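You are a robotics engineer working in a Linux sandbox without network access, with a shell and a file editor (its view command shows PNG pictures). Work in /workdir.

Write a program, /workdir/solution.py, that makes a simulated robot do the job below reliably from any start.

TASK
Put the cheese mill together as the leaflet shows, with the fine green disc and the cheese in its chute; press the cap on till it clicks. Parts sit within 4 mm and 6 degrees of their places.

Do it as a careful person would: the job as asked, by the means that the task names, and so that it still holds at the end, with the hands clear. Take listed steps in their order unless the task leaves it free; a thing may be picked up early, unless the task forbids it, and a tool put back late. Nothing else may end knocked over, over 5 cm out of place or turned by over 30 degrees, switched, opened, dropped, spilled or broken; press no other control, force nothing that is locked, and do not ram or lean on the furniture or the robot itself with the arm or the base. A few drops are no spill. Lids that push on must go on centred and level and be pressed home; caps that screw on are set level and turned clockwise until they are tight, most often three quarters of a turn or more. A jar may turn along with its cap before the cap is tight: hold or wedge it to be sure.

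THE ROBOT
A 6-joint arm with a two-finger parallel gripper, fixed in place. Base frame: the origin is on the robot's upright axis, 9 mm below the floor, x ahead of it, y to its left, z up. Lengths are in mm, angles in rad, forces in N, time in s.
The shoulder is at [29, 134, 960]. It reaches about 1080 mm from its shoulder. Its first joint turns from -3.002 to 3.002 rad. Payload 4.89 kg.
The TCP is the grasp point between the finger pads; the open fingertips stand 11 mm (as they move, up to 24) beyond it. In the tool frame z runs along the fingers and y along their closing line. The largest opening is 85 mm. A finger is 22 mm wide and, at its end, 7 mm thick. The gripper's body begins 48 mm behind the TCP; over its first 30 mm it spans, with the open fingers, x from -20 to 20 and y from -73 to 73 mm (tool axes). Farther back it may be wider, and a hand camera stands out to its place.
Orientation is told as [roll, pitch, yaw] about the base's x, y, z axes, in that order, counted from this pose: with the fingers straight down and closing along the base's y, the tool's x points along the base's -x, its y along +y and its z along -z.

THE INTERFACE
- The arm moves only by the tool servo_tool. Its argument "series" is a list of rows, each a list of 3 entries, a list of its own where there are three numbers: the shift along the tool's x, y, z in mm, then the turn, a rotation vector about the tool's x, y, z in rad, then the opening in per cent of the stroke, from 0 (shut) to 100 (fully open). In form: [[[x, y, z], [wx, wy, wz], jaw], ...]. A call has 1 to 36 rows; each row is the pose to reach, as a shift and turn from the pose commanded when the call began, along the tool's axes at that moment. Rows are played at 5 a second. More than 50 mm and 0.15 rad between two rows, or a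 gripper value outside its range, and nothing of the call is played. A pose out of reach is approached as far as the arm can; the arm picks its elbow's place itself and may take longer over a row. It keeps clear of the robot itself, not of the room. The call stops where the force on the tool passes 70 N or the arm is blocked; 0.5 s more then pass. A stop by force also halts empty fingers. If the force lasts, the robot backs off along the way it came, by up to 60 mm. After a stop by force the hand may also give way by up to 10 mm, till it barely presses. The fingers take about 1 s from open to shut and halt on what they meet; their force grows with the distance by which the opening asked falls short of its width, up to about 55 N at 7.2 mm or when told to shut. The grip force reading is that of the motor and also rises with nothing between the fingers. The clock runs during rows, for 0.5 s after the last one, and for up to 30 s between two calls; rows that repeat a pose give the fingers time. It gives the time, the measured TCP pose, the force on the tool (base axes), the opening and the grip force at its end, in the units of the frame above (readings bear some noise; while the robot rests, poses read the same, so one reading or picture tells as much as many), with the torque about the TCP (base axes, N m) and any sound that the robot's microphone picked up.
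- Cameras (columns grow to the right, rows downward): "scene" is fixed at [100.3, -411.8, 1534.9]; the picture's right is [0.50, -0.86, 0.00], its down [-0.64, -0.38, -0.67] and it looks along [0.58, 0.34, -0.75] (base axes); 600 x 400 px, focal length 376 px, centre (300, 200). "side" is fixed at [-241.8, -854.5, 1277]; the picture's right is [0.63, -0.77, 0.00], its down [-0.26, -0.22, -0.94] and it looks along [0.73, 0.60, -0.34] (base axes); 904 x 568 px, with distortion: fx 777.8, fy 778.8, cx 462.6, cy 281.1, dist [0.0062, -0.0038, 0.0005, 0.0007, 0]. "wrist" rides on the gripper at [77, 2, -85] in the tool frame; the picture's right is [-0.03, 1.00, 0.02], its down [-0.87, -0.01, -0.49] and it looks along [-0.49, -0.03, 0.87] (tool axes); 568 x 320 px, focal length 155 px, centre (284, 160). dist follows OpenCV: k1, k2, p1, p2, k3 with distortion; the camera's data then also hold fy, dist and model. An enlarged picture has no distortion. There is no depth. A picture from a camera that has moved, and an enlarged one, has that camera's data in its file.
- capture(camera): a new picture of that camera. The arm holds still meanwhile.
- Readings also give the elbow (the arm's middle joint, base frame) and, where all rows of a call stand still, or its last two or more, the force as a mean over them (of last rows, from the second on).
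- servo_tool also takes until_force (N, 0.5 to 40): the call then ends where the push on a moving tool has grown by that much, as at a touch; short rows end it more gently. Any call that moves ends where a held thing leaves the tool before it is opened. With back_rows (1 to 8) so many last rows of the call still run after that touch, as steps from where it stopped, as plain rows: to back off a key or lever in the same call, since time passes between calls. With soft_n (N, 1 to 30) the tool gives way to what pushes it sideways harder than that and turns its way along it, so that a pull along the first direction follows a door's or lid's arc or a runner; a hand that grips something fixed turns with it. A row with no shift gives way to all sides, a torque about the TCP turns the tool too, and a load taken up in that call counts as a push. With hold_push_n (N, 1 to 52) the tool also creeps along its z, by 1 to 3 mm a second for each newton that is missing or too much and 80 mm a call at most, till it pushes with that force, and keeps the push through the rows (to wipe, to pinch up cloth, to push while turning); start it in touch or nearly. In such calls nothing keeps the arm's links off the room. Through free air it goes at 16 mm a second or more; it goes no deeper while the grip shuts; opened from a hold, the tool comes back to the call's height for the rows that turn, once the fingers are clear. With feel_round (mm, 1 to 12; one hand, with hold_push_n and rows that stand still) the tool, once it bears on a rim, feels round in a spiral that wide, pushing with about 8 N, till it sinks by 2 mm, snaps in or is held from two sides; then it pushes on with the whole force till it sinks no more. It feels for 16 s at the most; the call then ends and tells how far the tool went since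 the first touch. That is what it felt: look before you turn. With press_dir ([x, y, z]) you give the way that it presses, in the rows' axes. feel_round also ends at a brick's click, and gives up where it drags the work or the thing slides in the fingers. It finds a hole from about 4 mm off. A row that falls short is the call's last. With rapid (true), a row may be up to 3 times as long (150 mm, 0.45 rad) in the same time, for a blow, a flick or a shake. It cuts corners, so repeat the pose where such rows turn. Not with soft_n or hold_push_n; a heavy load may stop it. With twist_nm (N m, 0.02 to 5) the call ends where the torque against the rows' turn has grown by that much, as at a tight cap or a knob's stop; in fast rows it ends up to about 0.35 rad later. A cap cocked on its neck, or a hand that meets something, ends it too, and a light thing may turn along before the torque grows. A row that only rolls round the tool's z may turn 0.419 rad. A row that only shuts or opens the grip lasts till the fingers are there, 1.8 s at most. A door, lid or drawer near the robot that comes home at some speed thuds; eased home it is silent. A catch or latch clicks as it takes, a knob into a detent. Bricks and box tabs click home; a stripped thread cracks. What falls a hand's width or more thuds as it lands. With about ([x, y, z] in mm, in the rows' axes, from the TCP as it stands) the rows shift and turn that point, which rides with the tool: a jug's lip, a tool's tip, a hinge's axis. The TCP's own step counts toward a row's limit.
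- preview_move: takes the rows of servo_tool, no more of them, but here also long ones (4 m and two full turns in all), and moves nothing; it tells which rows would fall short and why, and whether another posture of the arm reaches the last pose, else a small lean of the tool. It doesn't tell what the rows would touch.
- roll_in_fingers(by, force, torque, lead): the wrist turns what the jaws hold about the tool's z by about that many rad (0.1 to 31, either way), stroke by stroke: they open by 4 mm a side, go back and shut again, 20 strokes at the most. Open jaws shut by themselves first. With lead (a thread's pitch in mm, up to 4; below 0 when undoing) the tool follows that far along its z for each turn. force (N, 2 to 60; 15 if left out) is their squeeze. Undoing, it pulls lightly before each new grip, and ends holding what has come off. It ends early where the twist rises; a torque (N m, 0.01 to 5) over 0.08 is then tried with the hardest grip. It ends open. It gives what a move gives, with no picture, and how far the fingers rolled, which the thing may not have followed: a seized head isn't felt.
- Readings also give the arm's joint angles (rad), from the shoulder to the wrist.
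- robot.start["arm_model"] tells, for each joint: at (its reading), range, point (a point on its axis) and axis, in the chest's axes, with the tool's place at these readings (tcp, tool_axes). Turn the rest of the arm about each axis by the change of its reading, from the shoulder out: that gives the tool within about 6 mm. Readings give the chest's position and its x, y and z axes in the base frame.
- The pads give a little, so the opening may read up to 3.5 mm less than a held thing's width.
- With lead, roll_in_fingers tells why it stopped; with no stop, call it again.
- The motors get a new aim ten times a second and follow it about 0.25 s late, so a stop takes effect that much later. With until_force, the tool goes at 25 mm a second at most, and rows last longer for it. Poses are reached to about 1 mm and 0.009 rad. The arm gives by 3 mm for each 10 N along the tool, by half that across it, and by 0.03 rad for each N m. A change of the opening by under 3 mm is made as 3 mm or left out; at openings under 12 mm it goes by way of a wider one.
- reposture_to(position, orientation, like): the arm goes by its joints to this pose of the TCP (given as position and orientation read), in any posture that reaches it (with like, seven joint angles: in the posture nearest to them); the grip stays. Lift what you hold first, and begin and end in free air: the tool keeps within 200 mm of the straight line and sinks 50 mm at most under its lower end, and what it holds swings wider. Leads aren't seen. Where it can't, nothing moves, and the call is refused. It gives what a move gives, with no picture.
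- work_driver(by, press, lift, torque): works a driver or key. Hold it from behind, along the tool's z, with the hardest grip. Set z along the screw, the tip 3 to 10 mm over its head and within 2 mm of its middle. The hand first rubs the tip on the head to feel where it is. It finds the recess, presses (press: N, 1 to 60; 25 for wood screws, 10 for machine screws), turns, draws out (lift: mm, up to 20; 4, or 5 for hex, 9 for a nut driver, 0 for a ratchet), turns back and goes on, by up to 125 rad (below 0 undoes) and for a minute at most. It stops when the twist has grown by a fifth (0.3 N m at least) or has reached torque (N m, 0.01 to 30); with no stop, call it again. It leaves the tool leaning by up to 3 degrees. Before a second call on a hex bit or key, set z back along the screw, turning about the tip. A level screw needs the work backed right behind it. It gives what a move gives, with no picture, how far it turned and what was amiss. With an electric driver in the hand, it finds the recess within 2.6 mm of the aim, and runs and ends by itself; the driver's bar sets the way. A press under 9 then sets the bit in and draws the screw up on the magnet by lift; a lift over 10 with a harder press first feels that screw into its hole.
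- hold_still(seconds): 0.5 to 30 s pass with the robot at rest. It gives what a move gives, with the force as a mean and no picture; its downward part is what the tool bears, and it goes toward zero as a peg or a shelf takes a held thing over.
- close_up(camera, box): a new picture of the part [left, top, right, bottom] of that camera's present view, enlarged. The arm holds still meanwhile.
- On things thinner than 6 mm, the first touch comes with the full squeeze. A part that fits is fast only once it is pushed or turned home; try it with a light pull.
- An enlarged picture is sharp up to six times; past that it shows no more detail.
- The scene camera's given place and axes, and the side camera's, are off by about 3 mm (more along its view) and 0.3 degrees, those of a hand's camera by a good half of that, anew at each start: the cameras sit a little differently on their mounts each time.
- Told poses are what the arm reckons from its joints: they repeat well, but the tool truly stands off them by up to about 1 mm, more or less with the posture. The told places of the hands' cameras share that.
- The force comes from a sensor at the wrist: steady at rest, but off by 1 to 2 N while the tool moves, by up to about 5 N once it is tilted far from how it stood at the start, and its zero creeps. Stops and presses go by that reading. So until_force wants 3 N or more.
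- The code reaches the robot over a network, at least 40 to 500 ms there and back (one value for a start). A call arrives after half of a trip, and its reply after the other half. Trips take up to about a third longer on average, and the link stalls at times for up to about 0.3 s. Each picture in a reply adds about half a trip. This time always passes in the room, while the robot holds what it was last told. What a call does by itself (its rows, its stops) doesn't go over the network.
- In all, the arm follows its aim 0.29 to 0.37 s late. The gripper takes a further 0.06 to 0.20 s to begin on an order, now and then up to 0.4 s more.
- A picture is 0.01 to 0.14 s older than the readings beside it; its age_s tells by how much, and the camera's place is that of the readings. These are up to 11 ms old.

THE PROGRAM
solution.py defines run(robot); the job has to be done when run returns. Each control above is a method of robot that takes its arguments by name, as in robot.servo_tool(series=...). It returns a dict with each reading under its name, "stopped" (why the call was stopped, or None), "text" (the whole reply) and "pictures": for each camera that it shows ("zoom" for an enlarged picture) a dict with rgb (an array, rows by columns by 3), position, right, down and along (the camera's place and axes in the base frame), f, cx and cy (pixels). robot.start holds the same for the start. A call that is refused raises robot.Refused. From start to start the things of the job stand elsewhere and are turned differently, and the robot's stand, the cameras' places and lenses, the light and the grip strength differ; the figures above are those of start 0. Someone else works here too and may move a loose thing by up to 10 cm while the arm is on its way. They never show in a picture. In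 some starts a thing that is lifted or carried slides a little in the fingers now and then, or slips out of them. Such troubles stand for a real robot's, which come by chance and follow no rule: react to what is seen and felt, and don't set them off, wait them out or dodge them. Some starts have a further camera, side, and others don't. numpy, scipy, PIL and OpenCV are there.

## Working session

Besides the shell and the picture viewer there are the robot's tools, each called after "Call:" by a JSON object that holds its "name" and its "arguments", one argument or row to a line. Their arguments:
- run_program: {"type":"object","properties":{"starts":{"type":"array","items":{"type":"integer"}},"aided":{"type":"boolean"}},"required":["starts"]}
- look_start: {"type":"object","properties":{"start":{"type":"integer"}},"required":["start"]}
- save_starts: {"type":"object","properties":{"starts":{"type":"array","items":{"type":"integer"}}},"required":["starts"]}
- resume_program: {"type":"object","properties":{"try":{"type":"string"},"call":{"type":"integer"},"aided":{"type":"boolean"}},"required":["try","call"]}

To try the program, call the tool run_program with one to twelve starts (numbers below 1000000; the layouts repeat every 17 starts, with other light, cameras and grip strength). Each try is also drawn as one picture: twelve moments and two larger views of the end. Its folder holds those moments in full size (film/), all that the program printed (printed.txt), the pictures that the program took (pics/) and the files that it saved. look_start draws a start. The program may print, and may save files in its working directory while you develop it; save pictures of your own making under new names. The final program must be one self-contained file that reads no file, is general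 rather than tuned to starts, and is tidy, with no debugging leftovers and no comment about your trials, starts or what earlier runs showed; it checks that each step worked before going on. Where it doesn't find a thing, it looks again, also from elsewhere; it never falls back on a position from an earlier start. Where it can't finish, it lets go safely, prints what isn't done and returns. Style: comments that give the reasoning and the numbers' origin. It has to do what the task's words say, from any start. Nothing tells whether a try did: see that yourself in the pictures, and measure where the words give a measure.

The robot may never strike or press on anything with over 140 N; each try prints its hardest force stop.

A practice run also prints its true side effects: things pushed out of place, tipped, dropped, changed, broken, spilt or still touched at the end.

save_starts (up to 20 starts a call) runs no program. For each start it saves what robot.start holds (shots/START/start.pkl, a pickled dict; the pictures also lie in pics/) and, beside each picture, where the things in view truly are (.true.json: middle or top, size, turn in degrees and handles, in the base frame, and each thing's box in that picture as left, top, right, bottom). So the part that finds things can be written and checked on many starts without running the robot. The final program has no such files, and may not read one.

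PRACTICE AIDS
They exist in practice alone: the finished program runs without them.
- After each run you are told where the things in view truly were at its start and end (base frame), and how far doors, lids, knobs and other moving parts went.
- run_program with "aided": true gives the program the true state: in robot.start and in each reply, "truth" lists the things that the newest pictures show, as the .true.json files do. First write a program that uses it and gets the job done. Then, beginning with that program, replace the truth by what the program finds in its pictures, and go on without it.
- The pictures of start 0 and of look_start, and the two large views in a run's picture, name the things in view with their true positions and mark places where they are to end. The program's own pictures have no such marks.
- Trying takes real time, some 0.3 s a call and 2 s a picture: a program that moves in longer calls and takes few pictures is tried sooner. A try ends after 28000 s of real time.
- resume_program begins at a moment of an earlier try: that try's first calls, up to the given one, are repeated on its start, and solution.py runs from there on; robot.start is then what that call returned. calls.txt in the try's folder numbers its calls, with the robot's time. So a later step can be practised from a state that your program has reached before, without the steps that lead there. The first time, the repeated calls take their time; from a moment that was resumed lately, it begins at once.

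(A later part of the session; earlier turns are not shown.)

Call:
{"name": "run_program", "arguments": {
  "starts": [119,120,121,122,123,124,125,126,127,128,129,130]
}}

```text
start 119: the program ran to its end; ended at 1327 s after 560 calls; force stops 0; side effects: none; picture: runs/025_start119/film.png
truly, at the start (base frame, mm): cheese mill base middle [682.0, -121.0, 768.0], turned -119.0 degrees; mill leg middle [783.0, 249.0, 812.0], turned 174.0 degrees; mill leg middle [817.0, 215.0, 812.0], turned -95.0 degrees; mill leg middle [850.0, 181.0, 812.0], turned 127.0 degrees; catch cup middle [499.0, -175.0, 773.0], turned -124.0 degrees; mill housing middle [830.0, -3.0, 760.0], turned 68.0 degrees; mill spindle middle [884.0, 147.0, 809.0], turned 166.0 degrees; fine shredding disc middle [430.0, -290.0, 758.0], turned -105.0 degrees; mill lid middle [722.0, 132.0, 767.0], turned 138.0 degrees; cheese cube middle [642.0, -426.0, 760.0], turned 2.0 degrees; cheese pusher middle [886.0, -197.0, 767.0], turned -167.0 degrees; mill crank middle [943.0, 86.0, 814.0], turned -46.0 degrees; spindle cap middle [659.0, -476.0, 757.0], turned 63.0 degrees; parts block middle [853.0, 178.0, 775.0], turned -46.0 degrees
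truly, at the end (base frame, mm): cheese mill base middle [682.0, -121.0, 768.0], turned -119.0 degrees; mill leg middle [743.0, -155.0, 828.0], turned 116.0 degrees; mill leg middle [679.0, -51.0, 828.0], turned -123.0 degrees; mill leg middle [620.0, -154.0, 828.0], turned 8.0 degrees; catch cup middle [682.0, -121.0, 793.0], turned -123.0 degrees; mill housing middle [692.0, -126.0, 865.0], turned -120.0 degrees; mill spindle middle [681.0, -121.0, 904.0], turned 138.0 degrees; fine shredding disc middle [682.0, -121.0, 879.0], turned -74.0 degrees; mill lid middle [692.0, -127.0, 894.0], turned -119.0 degrees; cheese cube middle [653.0, -105.0, 883.0], turned 61.0 degrees; cheese pusher middle [653.0, -106.0, 912.0], turned 151.0 degrees; mill crank middle [668.0, -145.0, 931.0], turned -119.0 degrees; spindle cap middle [681.0, -121.0, 957.0], turned 79.0 degrees; coarse shredding disc middle [659.0, -285.0, 758.0], turned -132.0 degrees
The cheese mill is put together, and its cap has clicked.

start 120: the program ran to its end; ended at 1185 s after 567 calls; force stops 0; side effects: none; picture: runs/025_start120/film.png
truly, at the start (base frame, mm): cheese mill base middle [624.0, -304.0, 762.0], turned -140.0 degrees; mill leg middle [819.0, -36.0, 807.0], turned 103.0 degrees; mill leg middle [852.0, -71.0, 807.0], turned 17.0 degrees; mill leg middle [885.0, -106.0, 807.0], turned 131.0 degrees; catch cup middle [387.0, -238.0, 767.0], turned -131.0 degrees; mill housing middle [685.0, -77.0, 754.0], turned -166.0 degrees; mill spindle middle [918.0, -141.0, 803.0], turned -131.0 degrees; fine shredding disc middle [301.0, -361.0, 752.0], turned 141.0 degrees; mill lid middle [802.0, -220.0, 761.0], turned -124.0 degrees; cheese cube middle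 [362.0, -471.0, 754.0], turned 80.0 degrees; cheese pusher middle [451.0, -358.0, 761.0], turned 125.0 degrees; mill crank middle [976.0, -204.0, 808.0], turned -47.0 degrees; spindle cap middle [436.0, -594.0, 752.0], turned -48.0 degrees; drive roller middle [121.0, -493.0, 776.0], turned 132.0 degrees; idler roller middle [169.0, -534.0, 776.0], turned 132.0 degrees; roller rest middle [172.0, -547.0, 762.0], turned -138.0 degrees
truly, at the end (base frame, mm): cheese mill base middle [624.0, -304.0, 762.0], turned -140.0 degrees; mill leg middle [669.0, -358.0, 823.0], turned 70.0 degrees; mill leg middle [646.0, -237.0, 823.0], turned -18.0 degrees; mill leg middle [555.0, -314.0, 823.0], turned 82.0 degrees; catch cup middle [625.0, -304.0, 787.0], turned -121.0 degrees; mill housing middle [632.0, -314.0, 859.0], turned -140.0 degrees; mill spindle middle [624.0, -304.0, 898.0], turned -179.0 degrees; fine shredding disc middle [624.0, -305.0, 873.0], turned 179.0 degrees; mill lid middle [631.0, -313.0, 888.0], turned -140.0 degrees; cheese cube middle [603.0, -278.0, 877.0], turned 129.0 degrees; cheese pusher middle [602.0, -278.0, 906.0], turned 133.0 degrees; mill crank middle [603.0, -322.0, 925.0], turned -141.0 degrees; spindle cap middle [624.0, -304.0, 951.0], turned -8.0 degrees; cheese mill leaflet middle [832.0, -461.0, 874.0], turned -143.0 degrees; coarse shredding disc middle [530.0, -483.0, 752.0], turned -176.0 degrees
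The cheese mill is put together, and its cap has clicked.

start 121: the program ran to its end; ended at 2003 s after 815 calls; force stops 0; side effects: none; picture: runs/025_start121/film.png
truly, at the start (base frame, mm): cheese mill base middle [602.0, -359.0, 751.0], turned -127.0 degrees; mill leg middle [820.0, -84.0, 796.0], turned -2.0 degrees; mill leg middle [853.0, -119.0, 796.0], turned 81.0 degrees; mill leg middle [885.0, -155.0, 796.0], turned -167.0 degrees; catch cup middle [431.0, -356.0, 757.0], turned -163.0 degrees; mill housing middle [847.0, -328.0, 743.0], turned -135.0 degrees; mill spindle middle [918.0, -190.0, 792.0], turned -76.0 degrees; fine shredding disc middle [312.0, -400.0, 741.0], turned 32.0 degrees; mill lid middle [706.0, -187.0, 750.0], turned -151.0 degrees; cheese cube middle [409.0, -526.0, 743.0], turned 52.0 degrees; cheese pusher middle [635.0, -508.0, 750.0], turned -148.0 degrees; mill crank middle [975.0, -253.0, 797.0], turned -48.0 degrees; spindle cap middle [703.0, -547.0, 741.0], turned -158.0 degrees; coarse shredding disc middle [525.0, -520.0, 741.0], turned -118.0 degrees; idler roller middle [178.0, -570.0, 765.0], turned 120.0 degrees; drive roller middle [140.0, -520.0, 765.0], turned 120.0 degrees
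truly, at the end (base frame, mm): cheese mill base middle [601.0, -359.0, 751.0], turned -127.0 degrees; mill leg middle [658.0, -401.0, 812.0], turned -50.0 degrees; mill leg middle [608.0, -289.0, 812.0], turned 45.0 degrees; mill leg middle [536.0, -384.0, 812.0], turned 143.0 degrees; catch cup middle [602.0, -360.0, 777.0], turned -129.0 degrees; mill housing middle [611.0, -366.0, 848.0], turned -127.0 degrees; mill spindle middle [601.0, -358.0, 887.0], turned -140.0 degrees; fine shredding disc middle [602.0, -359.0, 862.0], turned 58.0 degrees; mill lid middle [612.0, -366.0, 877.0], turned -127.0 degrees; cheese cube middle [576.0, -340.0, 866.0], turned 53.0 degrees; cheese pusher middle [577.0, -338.0, 895.0], turned 143.0 degrees; mill crank middle [585.0, -380.0, 915.0], turned -128.0 degrees; spindle cap middle [601.0, -358.0, 940.0], turned -167.0 degrees; coarse shredding disc middle [525.0, -520.0, 741.0], turned -118.0 degrees
Setback: the cup is not in the fingers.
Setback: the lid is not where it was.
The cheese mill is put together, and its cap has clicked.

start 122: the program ran to its end; ended at 1191 s after 552 calls; force stops 0; side effects: none; picture: runs/025_start122/film.png
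truly, at the start (base frame, mm): cheese mill base middle [662.0, -141.0, 768.0], turned -135.0 degrees; mill leg middle [770.0, 162.0, 812.0], turned -129.0 degrees; mill leg middle [811.0, 137.0, 812.0], turned 101.0 degrees; mill leg middle [852.0, 113.0, 812.0], turned 55.0 degrees; catch cup middle [531.0, -215.0, 773.0], turned -110.0 degrees; mill housing middle [652.0, 86.0, 760.0], turned -14.0 degrees; mill spindle middle [893.0, 88.0, 809.0], turned -68.0 degrees; fine shredding disc middle [446.0, -317.0, 758.0], turned 154.0 degrees; mill lid middle [875.0, -25.0, 767.0], turned -15.0 degrees; cheese cube middle [626.0, -260.0, 760.0], turned -149.0 degrees; cheese pusher middle [761.0, -453.0, 767.0], turned -28.0 degrees; mill crank middle [966.0, 44.0, 814.0], turned -31.0 degrees; spindle cap middle [861.0, -147.0, 757.0], turned 106.0 degrees; drive roller middle [309.0, -478.0, 783.0], turned 148.0 degrees; idler roller middle [369.0, -504.0, 783.0], turned 148.0 degrees; roller rest middle [375.0, -516.0, 769.0], turned -122.0 degrees
truly, at the end (base frame, mm): cheese mill base middle [662.0, -141.0, 768.0], turned -135.0 degrees; mill leg middle [711.0, -191.0, 828.0], turned -157.0 degrees; mill leg middle [678.0, -73.0, 828.0], turned 86.0 degrees; mill leg middle [594.0, -157.0, 828.0], turned 25.0 degrees; catch cup middle [661.0, -141.0, 793.0], turned -94.0 degrees; mill housing middle [671.0, -150.0, 865.0], turned -136.0 degrees; mill spindle middle [663.0, -142.0, 904.0], turned -91.0 degrees; fine shredding disc middle [663.0, -142.0, 879.0], turned -179.0 degrees; mill lid middle [670.0, -150.0, 894.0], turned -135.0 degrees; cheese cube middle [639.0, -117.0, 882.0], turned 131.0 degrees; cheese pusher middle [638.0, -119.0,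 911.0], turned -45.0 degrees; mill crank middle [643.0, -161.0, 931.0], turned -136.0 degrees; spindle cap middle [662.0, -142.0, 957.0], turned 90.0 degrees; coarse shredding disc middle [654.0, -344.0, 758.0], turned -172.0 degrees
The cheese mill is put together, and its cap has clicked.

start 123: the program ran to its end; ended at 1619 s after 637 calls; force stops 0; side effects: none; picture: runs/025_start123/film.png
truly, at the start (base frame, mm): cheese mill base middle [678.0, 17.0, 765.0], turned -139.0 degrees; mill leg middle [805.0, 328.0, 809.0], turned -145.0 degrees; mill leg middle [843.0, 299.0, 809.0], turned 176.0 degrees; mill leg middle [882.0, 271.0, 809.0], turned 84.0 degrees; catch cup middle [558.0, -89.0, 770.0], turned -133.0 degrees; mill housing middle [916.0, 101.0, 757.0], turned -107.0 degrees; mill spindle middle [921.0, 243.0, 806.0], turned 35.0 degrees; fine shredding disc middle [485.0, -181.0, 755.0], turned -102.0 degrees; mill lid middle [740.0, 182.0, 764.0], turned -129.0 degrees; cheese cube middle [675.0, -278.0, 757.0], turned -93.0 degrees; cheese pusher middle [830.0, -60.0, 764.0], turned -94.0 degrees; mill crank middle [989.0, 192.0, 811.0], turned -36.0 degrees; spindle cap middle [624.0, -130.0, 754.0], turned -6.0 degrees; idler roller middle [416.0, -416.0, 777.0], turned 166.0 degrees; drive roller middle [357.0, -410.0, 777.0], turned 166.0 degrees; scraper strip middle [463.0, -435.0, 768.0], turned -104.0 degrees
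truly, at the end (base frame, mm): cheese mill base middle [678.0, 17.0, 765.0], turned -139.0 degrees; mill leg middle [724.0, -36.0, 825.0], turned -172.0 degrees; mill leg middle [698.0, 84.0, 825.0], turned 163.0 degrees; mill leg middle [609.0, 5.0, 825.0], turned 57.0 degrees; catch cup middle [679.0, 16.0, 790.0], turned -122.0 degrees; mill housing middle [687.0, 8.0, 862.0], turned -139.0 degrees; mill spindle middle [679.0, 17.0, 901.0], turned 22.0 degrees; fine shredding disc middle [679.0, 17.0, 876.0], turned -64.0 degrees; mill lid middle [687.0, 8.0, 891.0], turned -139.0 degrees; cheese cube middle [657.0, 41.0, 880.0], turned -142.0 degrees; cheese pusher middle [657.0, 42.0, 909.0], turned -139.0 degrees; mill crank middle [658.0, -1.0, 928.0], turned -138.0 degrees; spindle cap middle [679.0, 17.0, 954.0], turned 20.0 degrees; coarse shredding disc middle [753.0, -171.0, 755.0], turned -134.0 degrees
Setback: the cheese is not where it was.
Setback: the pusher is not in the fingers.
The cheese mill is put together, and its cap has clicked.

start 124: the program ran to its end; ended at 1448 s after 582 calls; force stops 0; side effects: none; picture: runs/025_start124/film.png
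truly, at the start (base frame, mm): cheese mill base middle [594.0, -183.0, 750.0], turned -132.0 degrees; mill leg middle [727.0, 160.0, 794.0], turned 2.0 degrees; mill leg middle [770.0, 138.0, 794.0], turned 57.0 degrees; mill leg middle [813.0, 117.0, 794.0], turned 125.0 degrees; catch cup middle [424.0, -219.0, 755.0], turned -109.0 degrees; mill housing middle [645.0, 40.0, 742.0], turned -132.0 degrees; mill spindle middle [856.0, 95.0, 791.0], turned 71.0 degrees; fine shredding disc middle [362.0, -330.0, 740.0], turned 67.0 degrees; mill lid middle [789.0, -35.0, 749.0], turned -113.0 degrees; cheese cube middle [699.0, -286.0, 742.0], turned 140.0 degrees; cheese pusher middle [475.0, -380.0, 749.0], turned 90.0 degrees; mill crank middle [932.0, 56.0, 796.0], turned -27.0 degrees; spindle cap middle [458.0, -449.0, 739.0], turned -89.0 degrees; coarse shredding disc middle [668.0, -398.0, 740.0], turned -147.0 degrees; drive roller middle [256.0, -496.0, 764.0], turned 130.0 degrees; idler roller middle [304.0, -538.0, 764.0], turned 130.0 degrees
truly, at the end (base frame, mm): cheese mill base middle [593.0, -183.0, 750.0], turned -132.0 degrees; mill leg middle [646.0, -229.0, 810.0], turned -42.0 degrees; mill leg middle [606.0, -114.0, 810.0], turned 11.0 degrees; mill leg middle [526.0, -202.0, 810.0], turned 63.0 degrees; catch cup middle [594.0, -182.0, 775.0], turned -91.0 degrees; mill housing middle [604.0, -191.0, 846.0], turned -132.0 degrees; mill spindle middle [595.0, -183.0, 885.0], turned 8.0 degrees; fine shredding disc middle [595.0, -183.0, 860.0], turned 86.0 degrees; mill lid middle [603.0, -191.0, 875.0], turned -132.0 degrees; cheese cube middle [570.0, -162.0, 864.0], turned 50.0 degrees; cheese pusher middle [570.0, -161.0,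 893.0], turned 138.0 degrees; mill crank middle [576.0, -203.0, 913.0], turned -133.0 degrees; spindle cap middle [595.0, -183.0, 939.0], turned -56.0 degrees
The cheese mill is put together, and its cap has clicked.

start 125: the program ran to its end; ended at 1689 s after 800 calls; force stops 0; side effects: none; picture: runs/025_start125/film.png
truly, at the start (base frame, mm): cheese mill base middle [469.0, -322.0, 769.0], turned -158.0 degrees; mill leg middle [671.0, -49.0, 813.0], turned -102.0 degrees; mill leg middle [700.0, -88.0, 813.0], turned -20.0 degrees; mill leg middle [728.0, -127.0, 813.0], turned -50.0 degrees; catch cup middle [314.0, -303.0, 774.0], turned -142.0 degrees; mill housing middle [669.0, -276.0, 761.0], turned -128.0 degrees; mill spindle middle [756.0, -165.0, 810.0], turned -68.0 degrees; fine shredding disc middle [184.0, -339.0, 759.0], turned -160.0 degrees; mill lid middle [580.0, -139.0, 768.0], turned -127.0 degrees; cheese cube middle [365.0, -222.0, 761.0], turned -109.0 degrees; cheese pusher middle [341.0, -394.0, 768.0], turned 123.0 degrees; mill crank middle [806.0, -234.0, 815.0], turned -54.0 degrees; spindle cap middle [315.0, -587.0, 758.0], turned -48.0 degrees; idler roller middle [58.0, -485.0, 783.0], turned 133.0 degrees; drive roller middle [8.0, -445.0, 783.0], turned 133.0 degrees; scraper strip middle [89.0, -529.0, 773.0], turned -137.0 degrees
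truly, at the end (base frame, mm): cheese mill base middle [467.0, -322.0, 769.0], turned -158.0 degrees; mill leg middle [493.0, -387.0, 829.0], turned -132.0 degrees; mill leg middle [509.0, -265.0, 829.0], turned -34.0 degrees; mill leg middle [398.0, -309.0, 829.0], turned -82.0 degrees; catch cup middle [468.0, -322.0, 794.0], turned -120.0 degrees; mill housing middle [472.0, -332.0, 866.0], turned -158.0 degrees; mill spindle middle [467.0, -321.0, 905.0], turned -94.0 degrees; fine shredding disc middle [467.0, -321.0, 880.0], turned -121.0 degrees; mill lid middle [471.0, -332.0, 895.0], turned -158.0 degrees; cheese cube middle [455.0, -290.0, 884.0], turned -159.0 degrees; cheese pusher middle [455.0, -291.0, 913.0], turned 112.0 degrees; mill crank middle [441.0, -331.0, 932.0], turned -158.0 degrees; spindle cap middle [467.0, -321.0, 958.0], turned -25.0 degrees; cheese mill leaflet middle [625.0, -550.0, 883.0], turned -143.0 degrees; coarse shredding disc middle [394.0, -509.0, 759.0], turned 169.0 degrees
Setback: the cup is not where it was.
Setback: the crank is not in the fingers.
Setback: the crank was put down to be taken anew.
Setback: the crank was put down to be taken anew.
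Setback: the crank does not sit on its seat.
The cheese mill is put together, and its cap has clicked.

start 126: the program ran to its end; ended at 1167 s after 556 calls; force stops 0; side effects: none; picture: runs/025_start126/film.png
truly, at the start (base frame, mm): cheese mill base middle [485.0, -345.0, 757.0], turned -140.0 degrees; mill leg middle [700.0, -64.0, 801.0], turned -145.0 degrees; mill leg middle [724.0, -105.0, 801.0], turned 173.0 degrees; mill leg middle [747.0, -147.0, 801.0], turned -47.0 degrees; catch cup middle [266.0, -313.0, 762.0], turned -167.0 degrees; mill housing middle [591.0, -118.0, 749.0], turned 94.0 degrees; mill spindle middle [771.0, -189.0, 798.0], turned 129.0 degrees; fine shredding disc middle [188.0, -397.0, 747.0], turned -163.0 degrees; mill lid middle [676.0, -325.0, 756.0], turned -138.0 degrees; cheese cube middle [215.0, -516.0, 749.0], turned 39.0 degrees; cheese pusher middle [399.0, -209.0, 756.0], turned -67.0 degrees; mill crank middle [813.0, -263.0, 803.0], turned -61.0 degrees; spindle cap middle [517.0, -189.0, 746.0], turned 18.0 degrees; parts block middle [749.0, -151.0, 764.0], turned -60.0 degrees
truly, at the end (base frame, mm): cheese mill base middle [485.0, -345.0, 757.0], turned -140.0 degrees; mill leg middle [530.0, -398.0, 817.0], turned -167.0 degrees; mill leg middle [506.0, -279.0, 817.0], turned 154.0 degrees; mill leg middle [415.0, -355.0, 817.0], turned -81.0 degrees; catch cup middle [485.0, -346.0, 782.0], turned -142.0 degrees; mill housing middle [493.0, -355.0, 853.0], turned -140.0 degrees; mill spindle middle [485.0, -346.0, 892.0], turned 110.0 degrees; fine shredding disc middle [485.0, -346.0, 867.0], turned -117.0 degrees; mill lid middle [492.0, -355.0, 882.0],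 turned -140.0 degrees; cheese cube middle [465.0, -322.0, 871.0], turned 41.0 degrees; cheese pusher middle [464.0, -322.0, 900.0], turned -49.0 degrees; mill crank middle [464.0, -364.0, 920.0], turned -139.0 degrees; spindle cap middle [485.0, -346.0, 946.0], turned 10.0 degrees; cheese mill leaflet middle [525.0, -644.0, 875.0], turned -148.0 degrees; coarse shredding disc middle [405.0, -499.0, 747.0], turned 178.0 degrees
The cheese mill is put together, and its cap has clicked.

start 127: the program ran to its end; ended at 1242 s after 563 calls; force stops 0; side effects: none; picture: runs/025_start127/film.png
truly, at the start (base frame, mm): cheese mill base middle [470.0, -387.0, 767.0], turned -151.0 degrees; mill leg middle [733.0, -194.0, 811.0], turned -128.0 degrees; mill leg middle [752.0, -239.0, 811.0], turned -73.0 degrees; mill leg middle [770.0, -283.0, 811.0], turned -126.0 degrees; catch cup middle [308.0, -395.0, 772.0], turned -149.0 degrees; mill housing middle [709.0, -383.0, 759.0], turned -143.0 degrees; mill spindle middle [789.0, -328.0, 808.0], turned -133.0 degrees; fine shredding disc middle [199.0, -457.0, 757.0], turned -153.0 degrees; mill lid middle [613.0, -251.0, 766.0], turned -162.0 degrees; cheese cube middle [351.0, -731.0, 759.0], turned 45.0 degrees; cheese pusher middle [404.0, -255.0, 766.0], turned -125.0 degrees; mill crank middle [821.0, -406.0, 813.0], turned -68.0 degrees; spindle cap middle [313.0, -312.0, 756.0], turned -77.0 degrees; parts block middle [772.0, -287.0, 774.0], turned -68.0 degrees
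truly, at the end (base frame, mm): cheese mill base middle [471.0, -386.0, 767.0], turned -151.0 degrees; mill leg middle [504.0, -447.0, 827.0], turned -153.0 degrees; mill leg middle [505.0, -325.0, 827.0], turned -81.0 degrees; mill leg middle [401.0, -382.0, 827.0], turned -149.0 degrees; catch cup middle [471.0, -386.0, 792.0], turned -135.0 degrees; mill housing middle [477.0, -397.0, 863.0], turned -151.0 degrees; mill spindle middle [471.0, -387.0, 902.0], turned -158.0 degrees; fine shredding disc middle [471.0, -387.0, 877.0], turned -126.0 degrees; mill lid middle [477.0, -397.0, 892.0], turned -151.0 degrees; cheese cube middle [456.0, -357.0, 881.0], turned 29.0 degrees; cheese pusher middle [455.0, -359.0, 910.0], turned -151.0 degrees; mill crank middle [447.0, -400.0, 930.0], turned -151.0 degrees; spindle cap middle [471.0, -387.0, 956.0], turned -63.0 degrees
The cheese mill is put together, and its cap has clicked.

start 128: the program ran to its end; ended at 1143 s after 555 calls; force stops 0; side effects: none; picture: runs/025_start128/film.png
truly, at the start (base frame, mm): cheese mill base middle [580.0, -531.0, 757.0], turned 142.0 degrees; mill leg middle [731.0, -193.0, 802.0], turned 12.0 degrees; mill leg middle [765.0, -227.0, 802.0], turned 34.0 degrees; mill leg middle [800.0, -261.0, 802.0], turned -171.0 degrees; catch cup middle [751.0, -413.0, 762.0], turned -21.0 degrees; mill housing middle [568.0, -324.0, 749.0], turned -62.0 degrees; mill spindle middle [834.0, -294.0, 798.0], turned -88.0 degrees; fine shredding disc middle [235.0, -525.0, 747.0], turned -66.0 degrees; mill lid middle [429.0, -412.0, 756.0], turned -144.0 degrees; cheese cube middle [366.0, -708.0, 749.0], turned 93.0 degrees; cheese pusher middle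 [265.0, -627.0, 756.0], turned -124.0 degrees; mill crank middle [895.0, -354.0, 803.0], turned -45.0 degrees; spindle cap middle [333.0, -624.0, 747.0], turned 84.0 degrees
truly, at the end (base frame, mm): cheese mill base middle [580.0, -531.0, 757.0], turned 142.0 degrees; mill leg middle [537.0, -586.0, 818.0], turned -27.0 degrees; mill leg middle [650.0, -539.0, 818.0], turned 9.0 degrees; mill leg middle [557.0, -465.0, 818.0], turned 149.0 degrees; catch cup middle [580.0, -531.0, 782.0], turned -29.0 degrees; mill housing middle [573.0, -541.0, 854.0], turned 142.0 degrees; mill spindle middle [580.0, -531.0, 893.0], turned -141.0 degrees; fine shredding disc middle [580.0, -532.0, 868.0], turned -30.0 degrees; mill lid middle [573.0, -540.0, 883.0], turned 142.0 degrees; cheese cube middle [600.0, -506.0, 872.0], turned 50.0 degrees; cheese pusher middle [601.0, -506.0, 901.0], turned -128.0 degrees; mill crank middle [559.0, -514.0, 920.0], turned 140.0 degrees; spindle cap middle [580.0, -531.0, 946.0], turned 106.0 degrees; cheese mill leaflet middle [696.0, -765.0, 881.0], turned -152.0 degrees; coarse shredding disc middle [455.0, -668.0, 747.0], turned -152.0 degrees
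The cheese mill is put together, and its cap has clicked.

start 129: the program ran to its end; ended at 1160 s after 562 calls; force stops 0; side effects: none; picture: runs/025_start129/film.png
truly, at the start (base frame, mm): cheese mill base middle [585.0, -119.0, 757.0], turned -131.0 degrees; mill leg middle [684.0, 187.0, 802.0], turned 38.0 degrees; mill leg middle [726.0, 163.0, 802.0], turned 127.0 degrees; mill leg middle [767.0, 140.0, 802.0], turned -95.0 degrees; catch cup middle [441.0, -191.0, 763.0], turned -122.0 degrees; mill housing middle [376.0, -301.0, 749.0], turned -124.0 degrees; mill spindle middle [809.0, 116.0, 798.0], turned 60.0 degrees; fine shredding disc middle [645.0, 85.0, 747.0], turned -146.0 degrees; mill lid middle [775.0, -45.0, 756.0], turned -145.0 degrees; cheese cube middle [618.0, -423.0, 749.0], turned -97.0 degrees; cheese pusher middle [722.0, -182.0, 756.0], turned 138.0 degrees; mill crank middle [883.0, 73.0, 803.0], turned -30.0 degrees; spindle cap middle [515.0, -250.0, 747.0], turned -78.0 degrees; parts block middle [771.0, 138.0, 764.0], turned -30.0 degrees
truly, at the end (base frame, mm): cheese mill base middle [583.0, -120.0, 757.0], turned -131.0 degrees; mill leg middle [636.0, -165.0, 818.0], turned 12.0 degrees; mill leg middle [594.0, -50.0, 818.0], turned 101.0 degrees; mill leg middle [516.0, -140.0, 818.0], turned -137.0 degrees; catch cup middle [584.0, -120.0, 783.0], turned -103.0 degrees; mill housing middle [593.0, -127.0, 854.0], turned -130.0 degrees; mill spindle middle [584.0, -119.0, 893.0], turned 34.0 degrees; fine shredding disc middle [584.0, -119.0, 868.0], turned -174.0 degrees; mill lid middle [593.0, -126.0, 883.0], turned -131.0 degrees; cheese cube middle [558.0, -97.0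, 872.0], turned -130.0 degrees; cheese pusher middle [560.0, -97.0, 901.0], turned 49.0 degrees; mill crank middle [565.0, -139.0, 921.0], turned -132.0 degrees; spindle cap middle [583.0, -119.0, 946.0], turned -59.0 degrees
The cheese mill is put together, and its cap has clicked.

start 130: the program ran to its end; ended at 1256 s after 552 calls; force stops 0; side effects: none; picture: runs/025_start130/film.png
truly, at the start (base frame, mm): cheese mill base middle [625.0, 72.0, 758.0], turned -106.0 degrees; mill leg middle [685.0, 420.0, 803.0], turned -160.0 degrees; mill leg middle [728.0, 397.0, 803.0], turned -107.0 degrees; mill leg middle [770.0, 374.0, 803.0], turned -4.0 degrees; catch cup middle [491.0, 1.0, 763.0], turned -122.0 degrees; mill housing middle [798.0, 224.0, 750.0], turned -31.0 degrees; mill spindle middle [812.0, 351.0, 799.0], turned -66.0 degrees; fine shredding disc middle [426.0, -110.0, 748.0], turned -123.0 degrees; mill lid middle [636.0, 277.0, 757.0], turned -135.0 degrees; cheese cube middle [533.0, -246.0, 750.0], turned -154.0 degrees; cheese pusher middle [514.0, -156.0, 757.0], turned -145.0 degrees; mill crank middle [887.0, 311.0, 804.0], turned -29.0 degrees; spindle cap middle [774.0, -11.0, 748.0], turned -163.0 degrees; scraper strip middle [407.0, -349.0, 764.0], turned -117.0 degrees; coarse shredding disc middle [667.0, -166.0, 748.0], turned -118.0 degrees; scraper strip middle [366.0, -329.0, 764.0], turned -117.0 degrees
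truly, at the end (base frame, mm): cheese mill base middle [625.0, 72.0, 758.0], turned -106.0 degrees; mill leg middle [692.0, 53.0, 819.0], turned -176.0 degrees; mill leg middle [605.0, 139.0, 819.0], turned -124.0 degrees; mill leg middle [573.0, 25.0, 819.0], turned -36.0 degrees; catch cup middle [625.0, 71.0, 783.0], turned -123.0 degrees; mill housing middle [637.0, 69.0, 855.0], turned -106.0 degrees; mill spindle middle [625.0, 73.0, 894.0], turned -99.0 degrees; fine shredding disc middle [625.0, 72.0, 869.0], turned -94.0 degrees; mill lid middle [636.0, 69.0, 884.0], turned -106.0 degrees; cheese cube middle [593.0, 81.0, 873.0], turned -106.0 degrees; cheese pusher middle [593.0, 80.0, 902.0], turned -106.0 degrees; mill crank middle [617.0, 46.0, 921.0], turned -106.0 degrees; spindle cap middle [625.0, 72.0, 947.0], turned -149.0 degrees
The cheese mill is put together, and its cap has clicked.
```

```bash
cd /workdir; cp solution.py dev/sol_final_a.py; head -5 runs/025_start125/calls.txt; for s in 121 123 125; do echo == $s; grep -n -i "thud\|left the\|stopped" runs/025_start$s/calls.txt | cut -c1-200 | head -20; done; ls runs/025_start125/film
```

```text
1 5.5 s servo_tool
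2 6.8 s servo_tool
3 6.9 s close_up
4 9.8 s servo_tool
5 11.1 s servo_tool
== 121
== 123
== 125
00_0s.png
01_49s.png
02_95s.png
03_172s.png
04_256s.png
05_412s.png
06_573s.png
07_827s.png
08_968s.png
09_1196s.png
10_1413s.png
11_1689s.png
```

View /workdir/runs/025_start125/film.png

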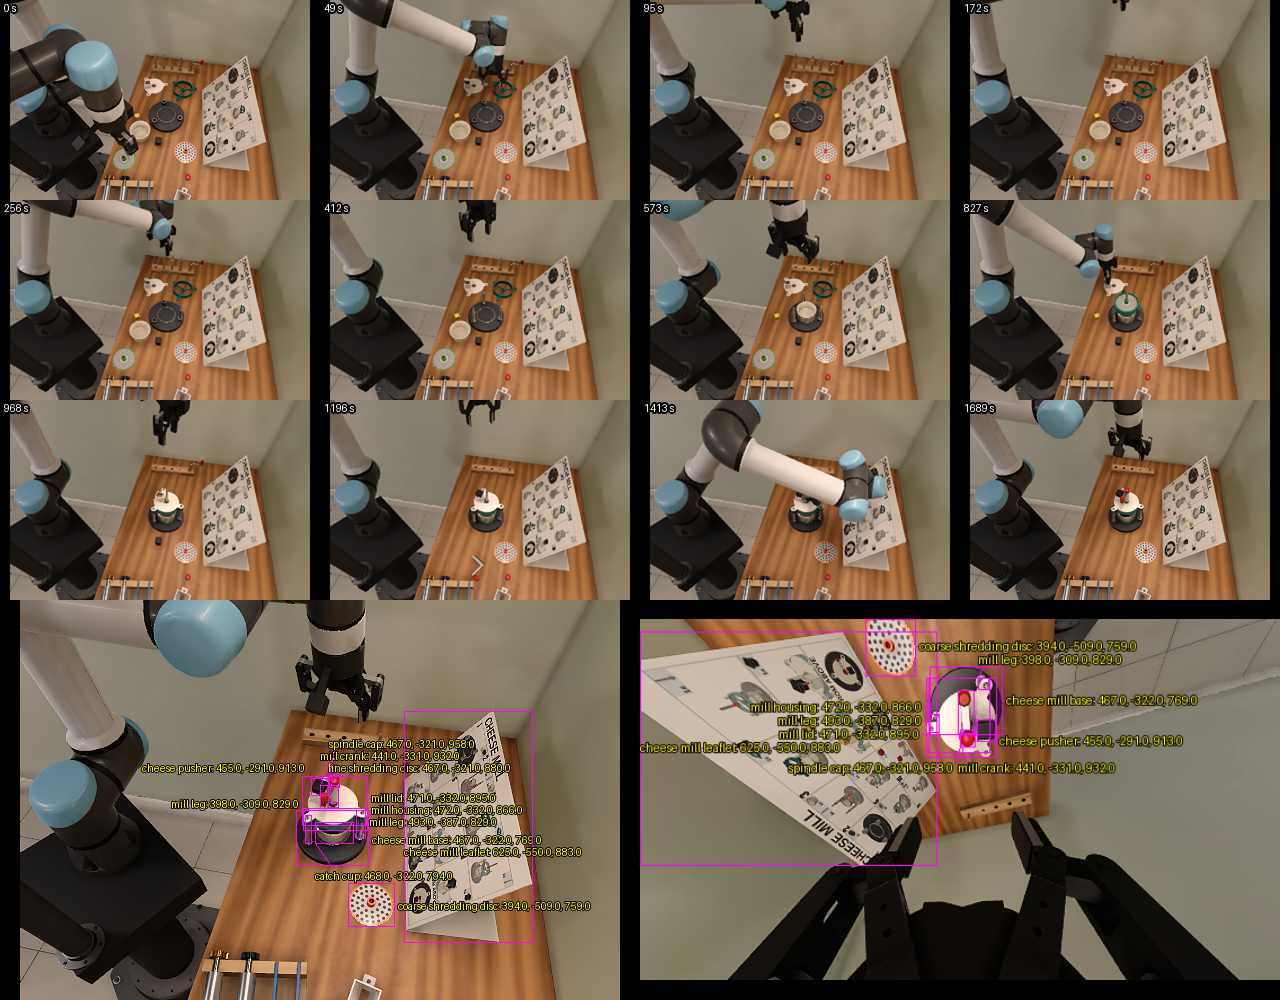

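View /workdir/runs/025_start121/film.png

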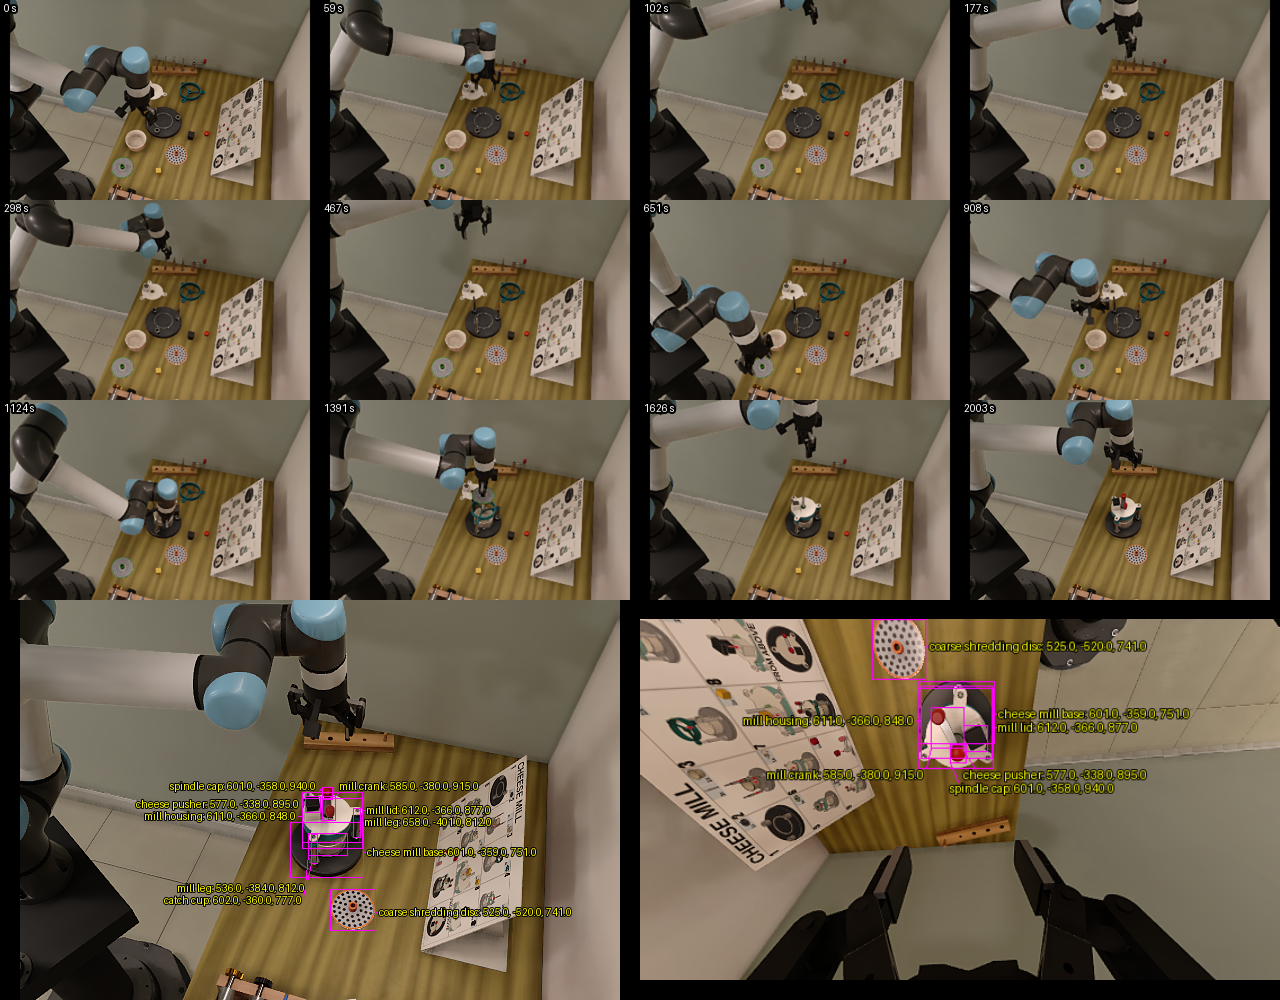

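View /workdir/runs/025_start123/film.png

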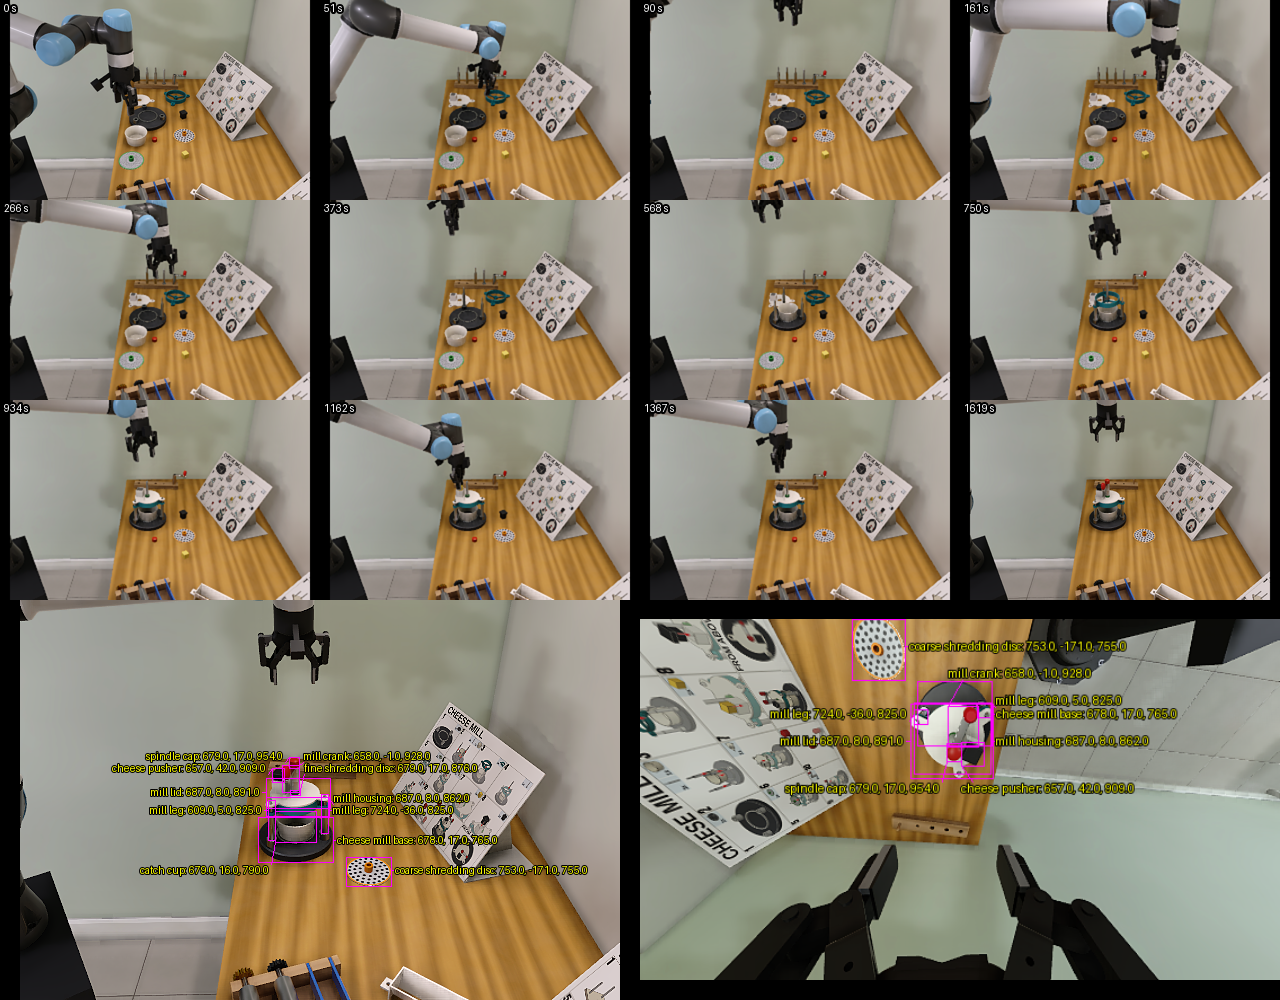

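Call:
{"name": "run_program", "arguments": {
  "starts": [131,132,133,134,135]
}}

```text
start 131: the program ran to its end; ended at 1171 s after 579 calls; force stops 0; side effects: none; picture: runs/026_start131/film.png
truly, at the start (base frame, mm): cheese mill base middle [489.0, -378.0, 764.0], turned -140.0 degrees; mill leg middle [706.0, -93.0, 809.0], turned 56.0 degrees; mill leg middle [733.0, -133.0, 809.0], turned -170.0 degrees; mill leg middle [759.0, -174.0, 809.0], turned 21.0 degrees; catch cup middle [325.0, -392.0, 770.0], turned -158.0 degrees; mill housing middle [639.0, -236.0, 756.0], turned -162.0 degrees; mill spindle middle [786.0, -214.0, 805.0], turned 95.0 degrees; fine shredding disc middle [227.0, -479.0, 754.0], turned -155.0 degrees; mill lid middle [752.0, -358.0, 763.0], turned -133.0 degrees; cheese cube middle [395.0, -472.0, 756.0], turned -23.0 degrees; cheese pusher middle [607.0, -467.0, 763.0], turned -47.0 degrees; mill crank middle [832.0, -285.0, 810.0], turned -57.0 degrees; spindle cap middle [271.0, -564.0, 754.0], turned -53.0 degrees
truly, at the end (base frame, mm): cheese mill base middle [489.0, -378.0, 764.0], turned -140.0 degrees; mill leg middle [535.0, -431.0, 825.0], turned -64.0 degrees; mill leg middle [510.0, -311.0, 825.0], turned 153.0 degrees; mill leg middle [420.0, -388.0, 825.0], turned -32.0 degrees; catch cup middle [489.0, -378.0, 790.0], turned -132.0 degrees; mill housing middle [498.0, -387.0, 861.0], turned -140.0 degrees; mill spindle middle [489.0, -378.0, 900.0], turned 43.0 degrees; fine shredding disc middle [490.0, -378.0, 875.0], turned -116.0 degrees; mill lid middle [496.0, -388.0, 890.0], turned -139.0 degrees; cheese cube middle [467.0, -354.0, 879.0], turned -50.0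 degrees; cheese pusher middle [468.0, -355.0, 908.0], turned 41.0 degrees; mill crank middle [469.0, -396.0, 928.0], turned -139.0 degrees; spindle cap middle [489.0, -378.0, 953.0], turned -30.0 degrees; coarse shredding disc middle [471.0, -557.0, 754.0], turned -129.0 degrees
The cheese mill is put together, and its cap has clicked.

start 132: the program ran to its end; ended at 1844 s after 692 calls; force stops 0; side effects: none; picture: runs/026_start132/film.png
truly, at the start (base frame, mm): cheese mill base middle [545.0, -108.0, 754.0], turned -138.0 degrees; mill leg middle [778.0, 172.0, 799.0], turned -31.0 degrees; mill leg middle [803.0, 131.0, 799.0], turned 77.0 degrees; mill leg middle [828.0, 90.0, 799.0], turned 120.0 degrees; catch cup middle [379.0, -202.0, 760.0], turned -136.0 degrees; mill housing middle [779.0, -56.0, 746.0], turned -121.0 degrees; mill spindle middle [853.0, 49.0, 795.0], turned -129.0 degrees; fine shredding disc middle [309.0, -304.0, 744.0], turned 30.0 degrees; mill lid middle [660.0, 58.0, 753.0], turned -126.0 degrees; cheese cube middle [482.0, -487.0, 746.0], turned 169.0 degrees; cheese pusher middle [467.0, -266.0, 753.0], turned 145.0 degrees; mill crank middle [897.0, -24.0, 800.0], turned -59.0 degrees; spindle cap middle [400.0, -407.0, 744.0], turned 26.0 degrees
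truly, at the end (base frame, mm): cheese mill base middle [545.0, -108.0, 754.0], turned -138.0 degrees; mill leg middle [592.0, -160.0, 815.0], turned -80.0 degrees; mill leg middle [564.0, -41.0, 815.0], turned 58.0 degrees; mill leg middle [476.0, -121.0, 815.0], turned 11.0 degrees; catch cup middle [545.0, -108.0, 780.0], turned -109.0 degrees; mill housing middle [553.0, -117.0, 851.0], turned -138.0 degrees; mill spindle middle [545.0, -109.0, 890.0], turned -163.0 degrees; fine shredding disc middle [545.0, -109.0, 865.0], turned 80.0 degrees; mill lid middle [553.0, -117.0, 880.0], turned -138.0 degrees; cheese cube middle [524.0, -85.0, 869.0], turned -137.0 degrees; cheese pusher middle [523.0, -85.0, 898.0], turned 133.0 degrees; mill crank middle [524.0, -127.0, 918.0], turned -138.0 degrees; spindle cap middle [545.0, -109.0, 943.0], turned 52.0 degrees
Setback: the housing is not in the fingers.
Setback: the cheese is not where it was.
The cheese mill is put together, and its cap has clicked.

start 133: the program ran to its end; ended at 1214 s after 555 calls; force stops 0; side effects: none; picture: runs/026_start133/film.png
truly, at the start (base frame, mm): cheese mill base middle [550.0, -258.0, 757.0], turned -137.0 degrees; mill leg middle [781.0, -82.0, 802.0], turned 92.0 degrees; mill leg middle [822.0, -107.0, 802.0], turned -119.0 degrees; mill leg middle [863.0, -132.0, 802.0], turned 81.0 degrees; catch cup middle [398.0, -337.0, 762.0], turned -150.0 degrees; mill housing middle [780.0, -243.0, 749.0], turned -155.0 degrees; mill spindle middle [905.0, -157.0, 798.0], turned 109.0 degrees; fine shredding disc middle [296.0, -411.0, 747.0], turned -123.0 degrees; mill lid middle [674.0, -113.0, 756.0], turned -133.0 degrees; cheese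 cube middle [568.0, -397.0, 749.0], turned 115.0 degrees; cheese pusher middle [490.0, -559.0, 756.0], turned 161.0 degrees; mill crank middle [977.0, -201.0, 803.0], turned -31.0 degrees; spindle cap middle [448.0, -426.0, 747.0], turned -41.0 degrees
truly, at the end (base frame, mm): cheese mill base middle [550.0, -258.0, 757.0], turned -137.0 degrees; mill leg middle [598.0, -309.0, 818.0], turned 61.0 degrees; mill leg middle [568.0, -190.0, 818.0], turned -135.0 degrees; mill leg middle [481.0, -272.0, 818.0], turned 52.0 degrees; catch cup middle [551.0, -259.0, 782.0], turned -137.0 degrees; mill housing middle [559.0, -268.0, 854.0], turned -137.0 degrees; mill spindle middle [550.0, -260.0, 893.0], turned 78.0 degrees; fine shredding disc middle [551.0, -260.0, 868.0], turned -96.0 degrees; mill lid middle [559.0, -268.0, 883.0], turned -136.0 degrees; cheese cube middle [528.0, -237.0, 872.0], turned 43.0 degrees; cheese pusher middle [529.0, -235.0, 901.0], turned 134.0 degrees; mill crank middle [531.0, -278.0, 920.0], turned -137.0 degrees; spindle cap middle [550.0, -260.0, 946.0], turned -28.0 degrees
The cheese mill is put together, and its cap has clicked.

start 134: the program ran to its end; ended at 1367 s after 580 calls; force stops 0; side effects: none; picture: runs/026_start134/film.png
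truly, at the start (base frame, mm): cheese mill base middle [607.0, -168.0, 751.0], turned -136.0 degrees; mill leg middle [750.0, 123.0, 796.0], turned -63.0 degrees; mill leg middle [789.0, 94.0, 796.0], turned 172.0 degrees; mill leg middle [827.0, 66.0, 796.0], turned 111.0 degrees; catch cup middle [428.0, -184.0, 756.0], turned -117.0 degrees; mill housing middle [649.0, 90.0, 743.0], turned -36.0 degrees; mill spindle middle [865.0, 37.0, 792.0], turned -146.0 degrees; fine shredding disc middle [343.0, -323.0, 741.0], turned -53.0 degrees; mill lid middle [782.0, -52.0, 750.0], turned 61.0 degrees; cheese cube middle [517.0, -265.0, 743.0], turned 40.0 degrees; cheese pusher middle [557.0, -478.0, 750.0], turned 108.0 degrees; mill crank middle [933.0, -14.0, 797.0], turned -37.0 degrees; spindle cap middle [436.0, -348.0, 741.0], turned -120.0 degrees; drive roller middle [166.0, -492.0, 763.0], turned 131.0 degrees; idler roller middle [211.0, -531.0, 763.0], turned 131.0 degrees; roller rest middle [214.0, -543.0, 750.0], turned -139.0 degrees
truly, at the end (base frame, mm): cheese mill base middle [607.0, -168.0, 751.0], turned -136.0 degrees; mill leg middle [655.0, -219.0, 812.0], turned -104.0 degrees; mill leg middle [624.0, -101.0, 812.0], turned 149.0 degrees; mill leg middle [538.0, -183.0, 812.0], turned 71.0 degrees; catch cup middle [607.0, -169.0, 776.0], turned -104.0 degrees; mill housing middle [616.0, -178.0, 848.0], turned -136.0 degrees; mill spindle middle [607.0, -169.0, 887.0], turned 174.0 degrees; fine shredding disc middle [608.0, -169.0, 862.0], turned -23.0 degrees; mill lid middle [615.0, -177.0, 877.0], turned -136.0 degrees; cheese cube middle [585.0, -146.0, 866.0], turned 44.0 degrees; cheese pusher middle [584.0, -145.0, 895.0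], turned 134.0 degrees; mill crank middle [588.0, -188.0, 914.0], turned -137.0 degrees; spindle cap middle [607.0, -169.0, 940.0], turned -92.0 degrees
The cheese mill is put together, and its cap has clicked.

start 135: the program ran to its end; ended at 1396 s after 648 calls; force stops 0; side effects: none; picture: runs/026_start135/film.png
truly, at the start (base frame, mm): cheese mill base middle [641.0, -138.0, 752.0], turned -114.0 degrees; mill leg middle [827.0, 194.0, 797.0], turned -8.0 degrees; mill leg middle [851.0, 153.0, 797.0], turned -1.0 degrees; mill leg middle [875.0, 111.0, 797.0], turned 58.0 degrees; catch cup middle [438.0, -92.0, 757.0], turned -130.0 degrees; mill housing middle [673.0, 122.0, 744.0], turned -138.0 degrees; mill spindle middle [899.0, 70.0, 793.0], turned -85.0 degrees; fine shredding disc middle [355.0, -217.0, 742.0], turned -153.0 degrees; mill lid middle [799.0, 25.0, 751.0], turned -121.0 degrees; cheese cube middle [479.0, -254.0, 744.0], turned -28.0 degrees; cheese pusher middle [546.0, 21.0, 751.0], turned -33.0 degrees; mill crank middle [942.0, -4.0, 798.0], turned -60.0 degrees; spindle cap middle [432.0, -332.0, 742.0], turned -101.0 degrees; feed hopper middle [415.0, -503.0, 750.0], turned -133.0 degrees; scraper strip middle [297.0, -507.0, 757.0], turned -124.0 degrees; scraper strip middle [261.0, -483.0, 757.0], turned -124.0 degrees
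truly, at the end (base frame, mm): cheese mill base middle [641.0, -138.0, 752.0], turned -114.0 degrees; mill leg middle [705.0, -166.0, 813.0], turned -123.0 degrees; mill leg middle [631.0, -68.0, 813.0], turned -101.0 degrees; mill leg middle [583.0, -177.0, 813.0], turned 34.0 degrees; catch cup middle [641.0, -138.0, 777.0], turned -124.0 degrees; mill housing middle [652.0, -143.0, 849.0], turned -114.0 degrees; mill spindle middle [641.0, -138.0, 888.0], turned -108.0 degrees; fine shredding disc middle [641.0, -138.0, 863.0], turned -118.0 degrees; mill lid middle [651.0, -143.0, 878.0], turned -114.0 degrees; cheese cube middle [612.0, -126.0, 867.0], turned -24.0 degrees; cheese pusher middle [611.0, -125.0, 896.0], turned -24.0 degrees; mill crank middle [630.0, -163.0, 916.0], turned -114.0 degrees; spindle cap middle [641.0, -138.0, 941.0], turned -65.0 degrees; cheese mill leaflet middle [914.0, -283.0, 875.0], turned -135.0 degrees; coarse shredding disc middle [553.0, -309.0, 742.0], turned -107.0 degrees
Setback: the housing is not in the fingers.
The cheese mill is put together, and its cap has clicked.
```

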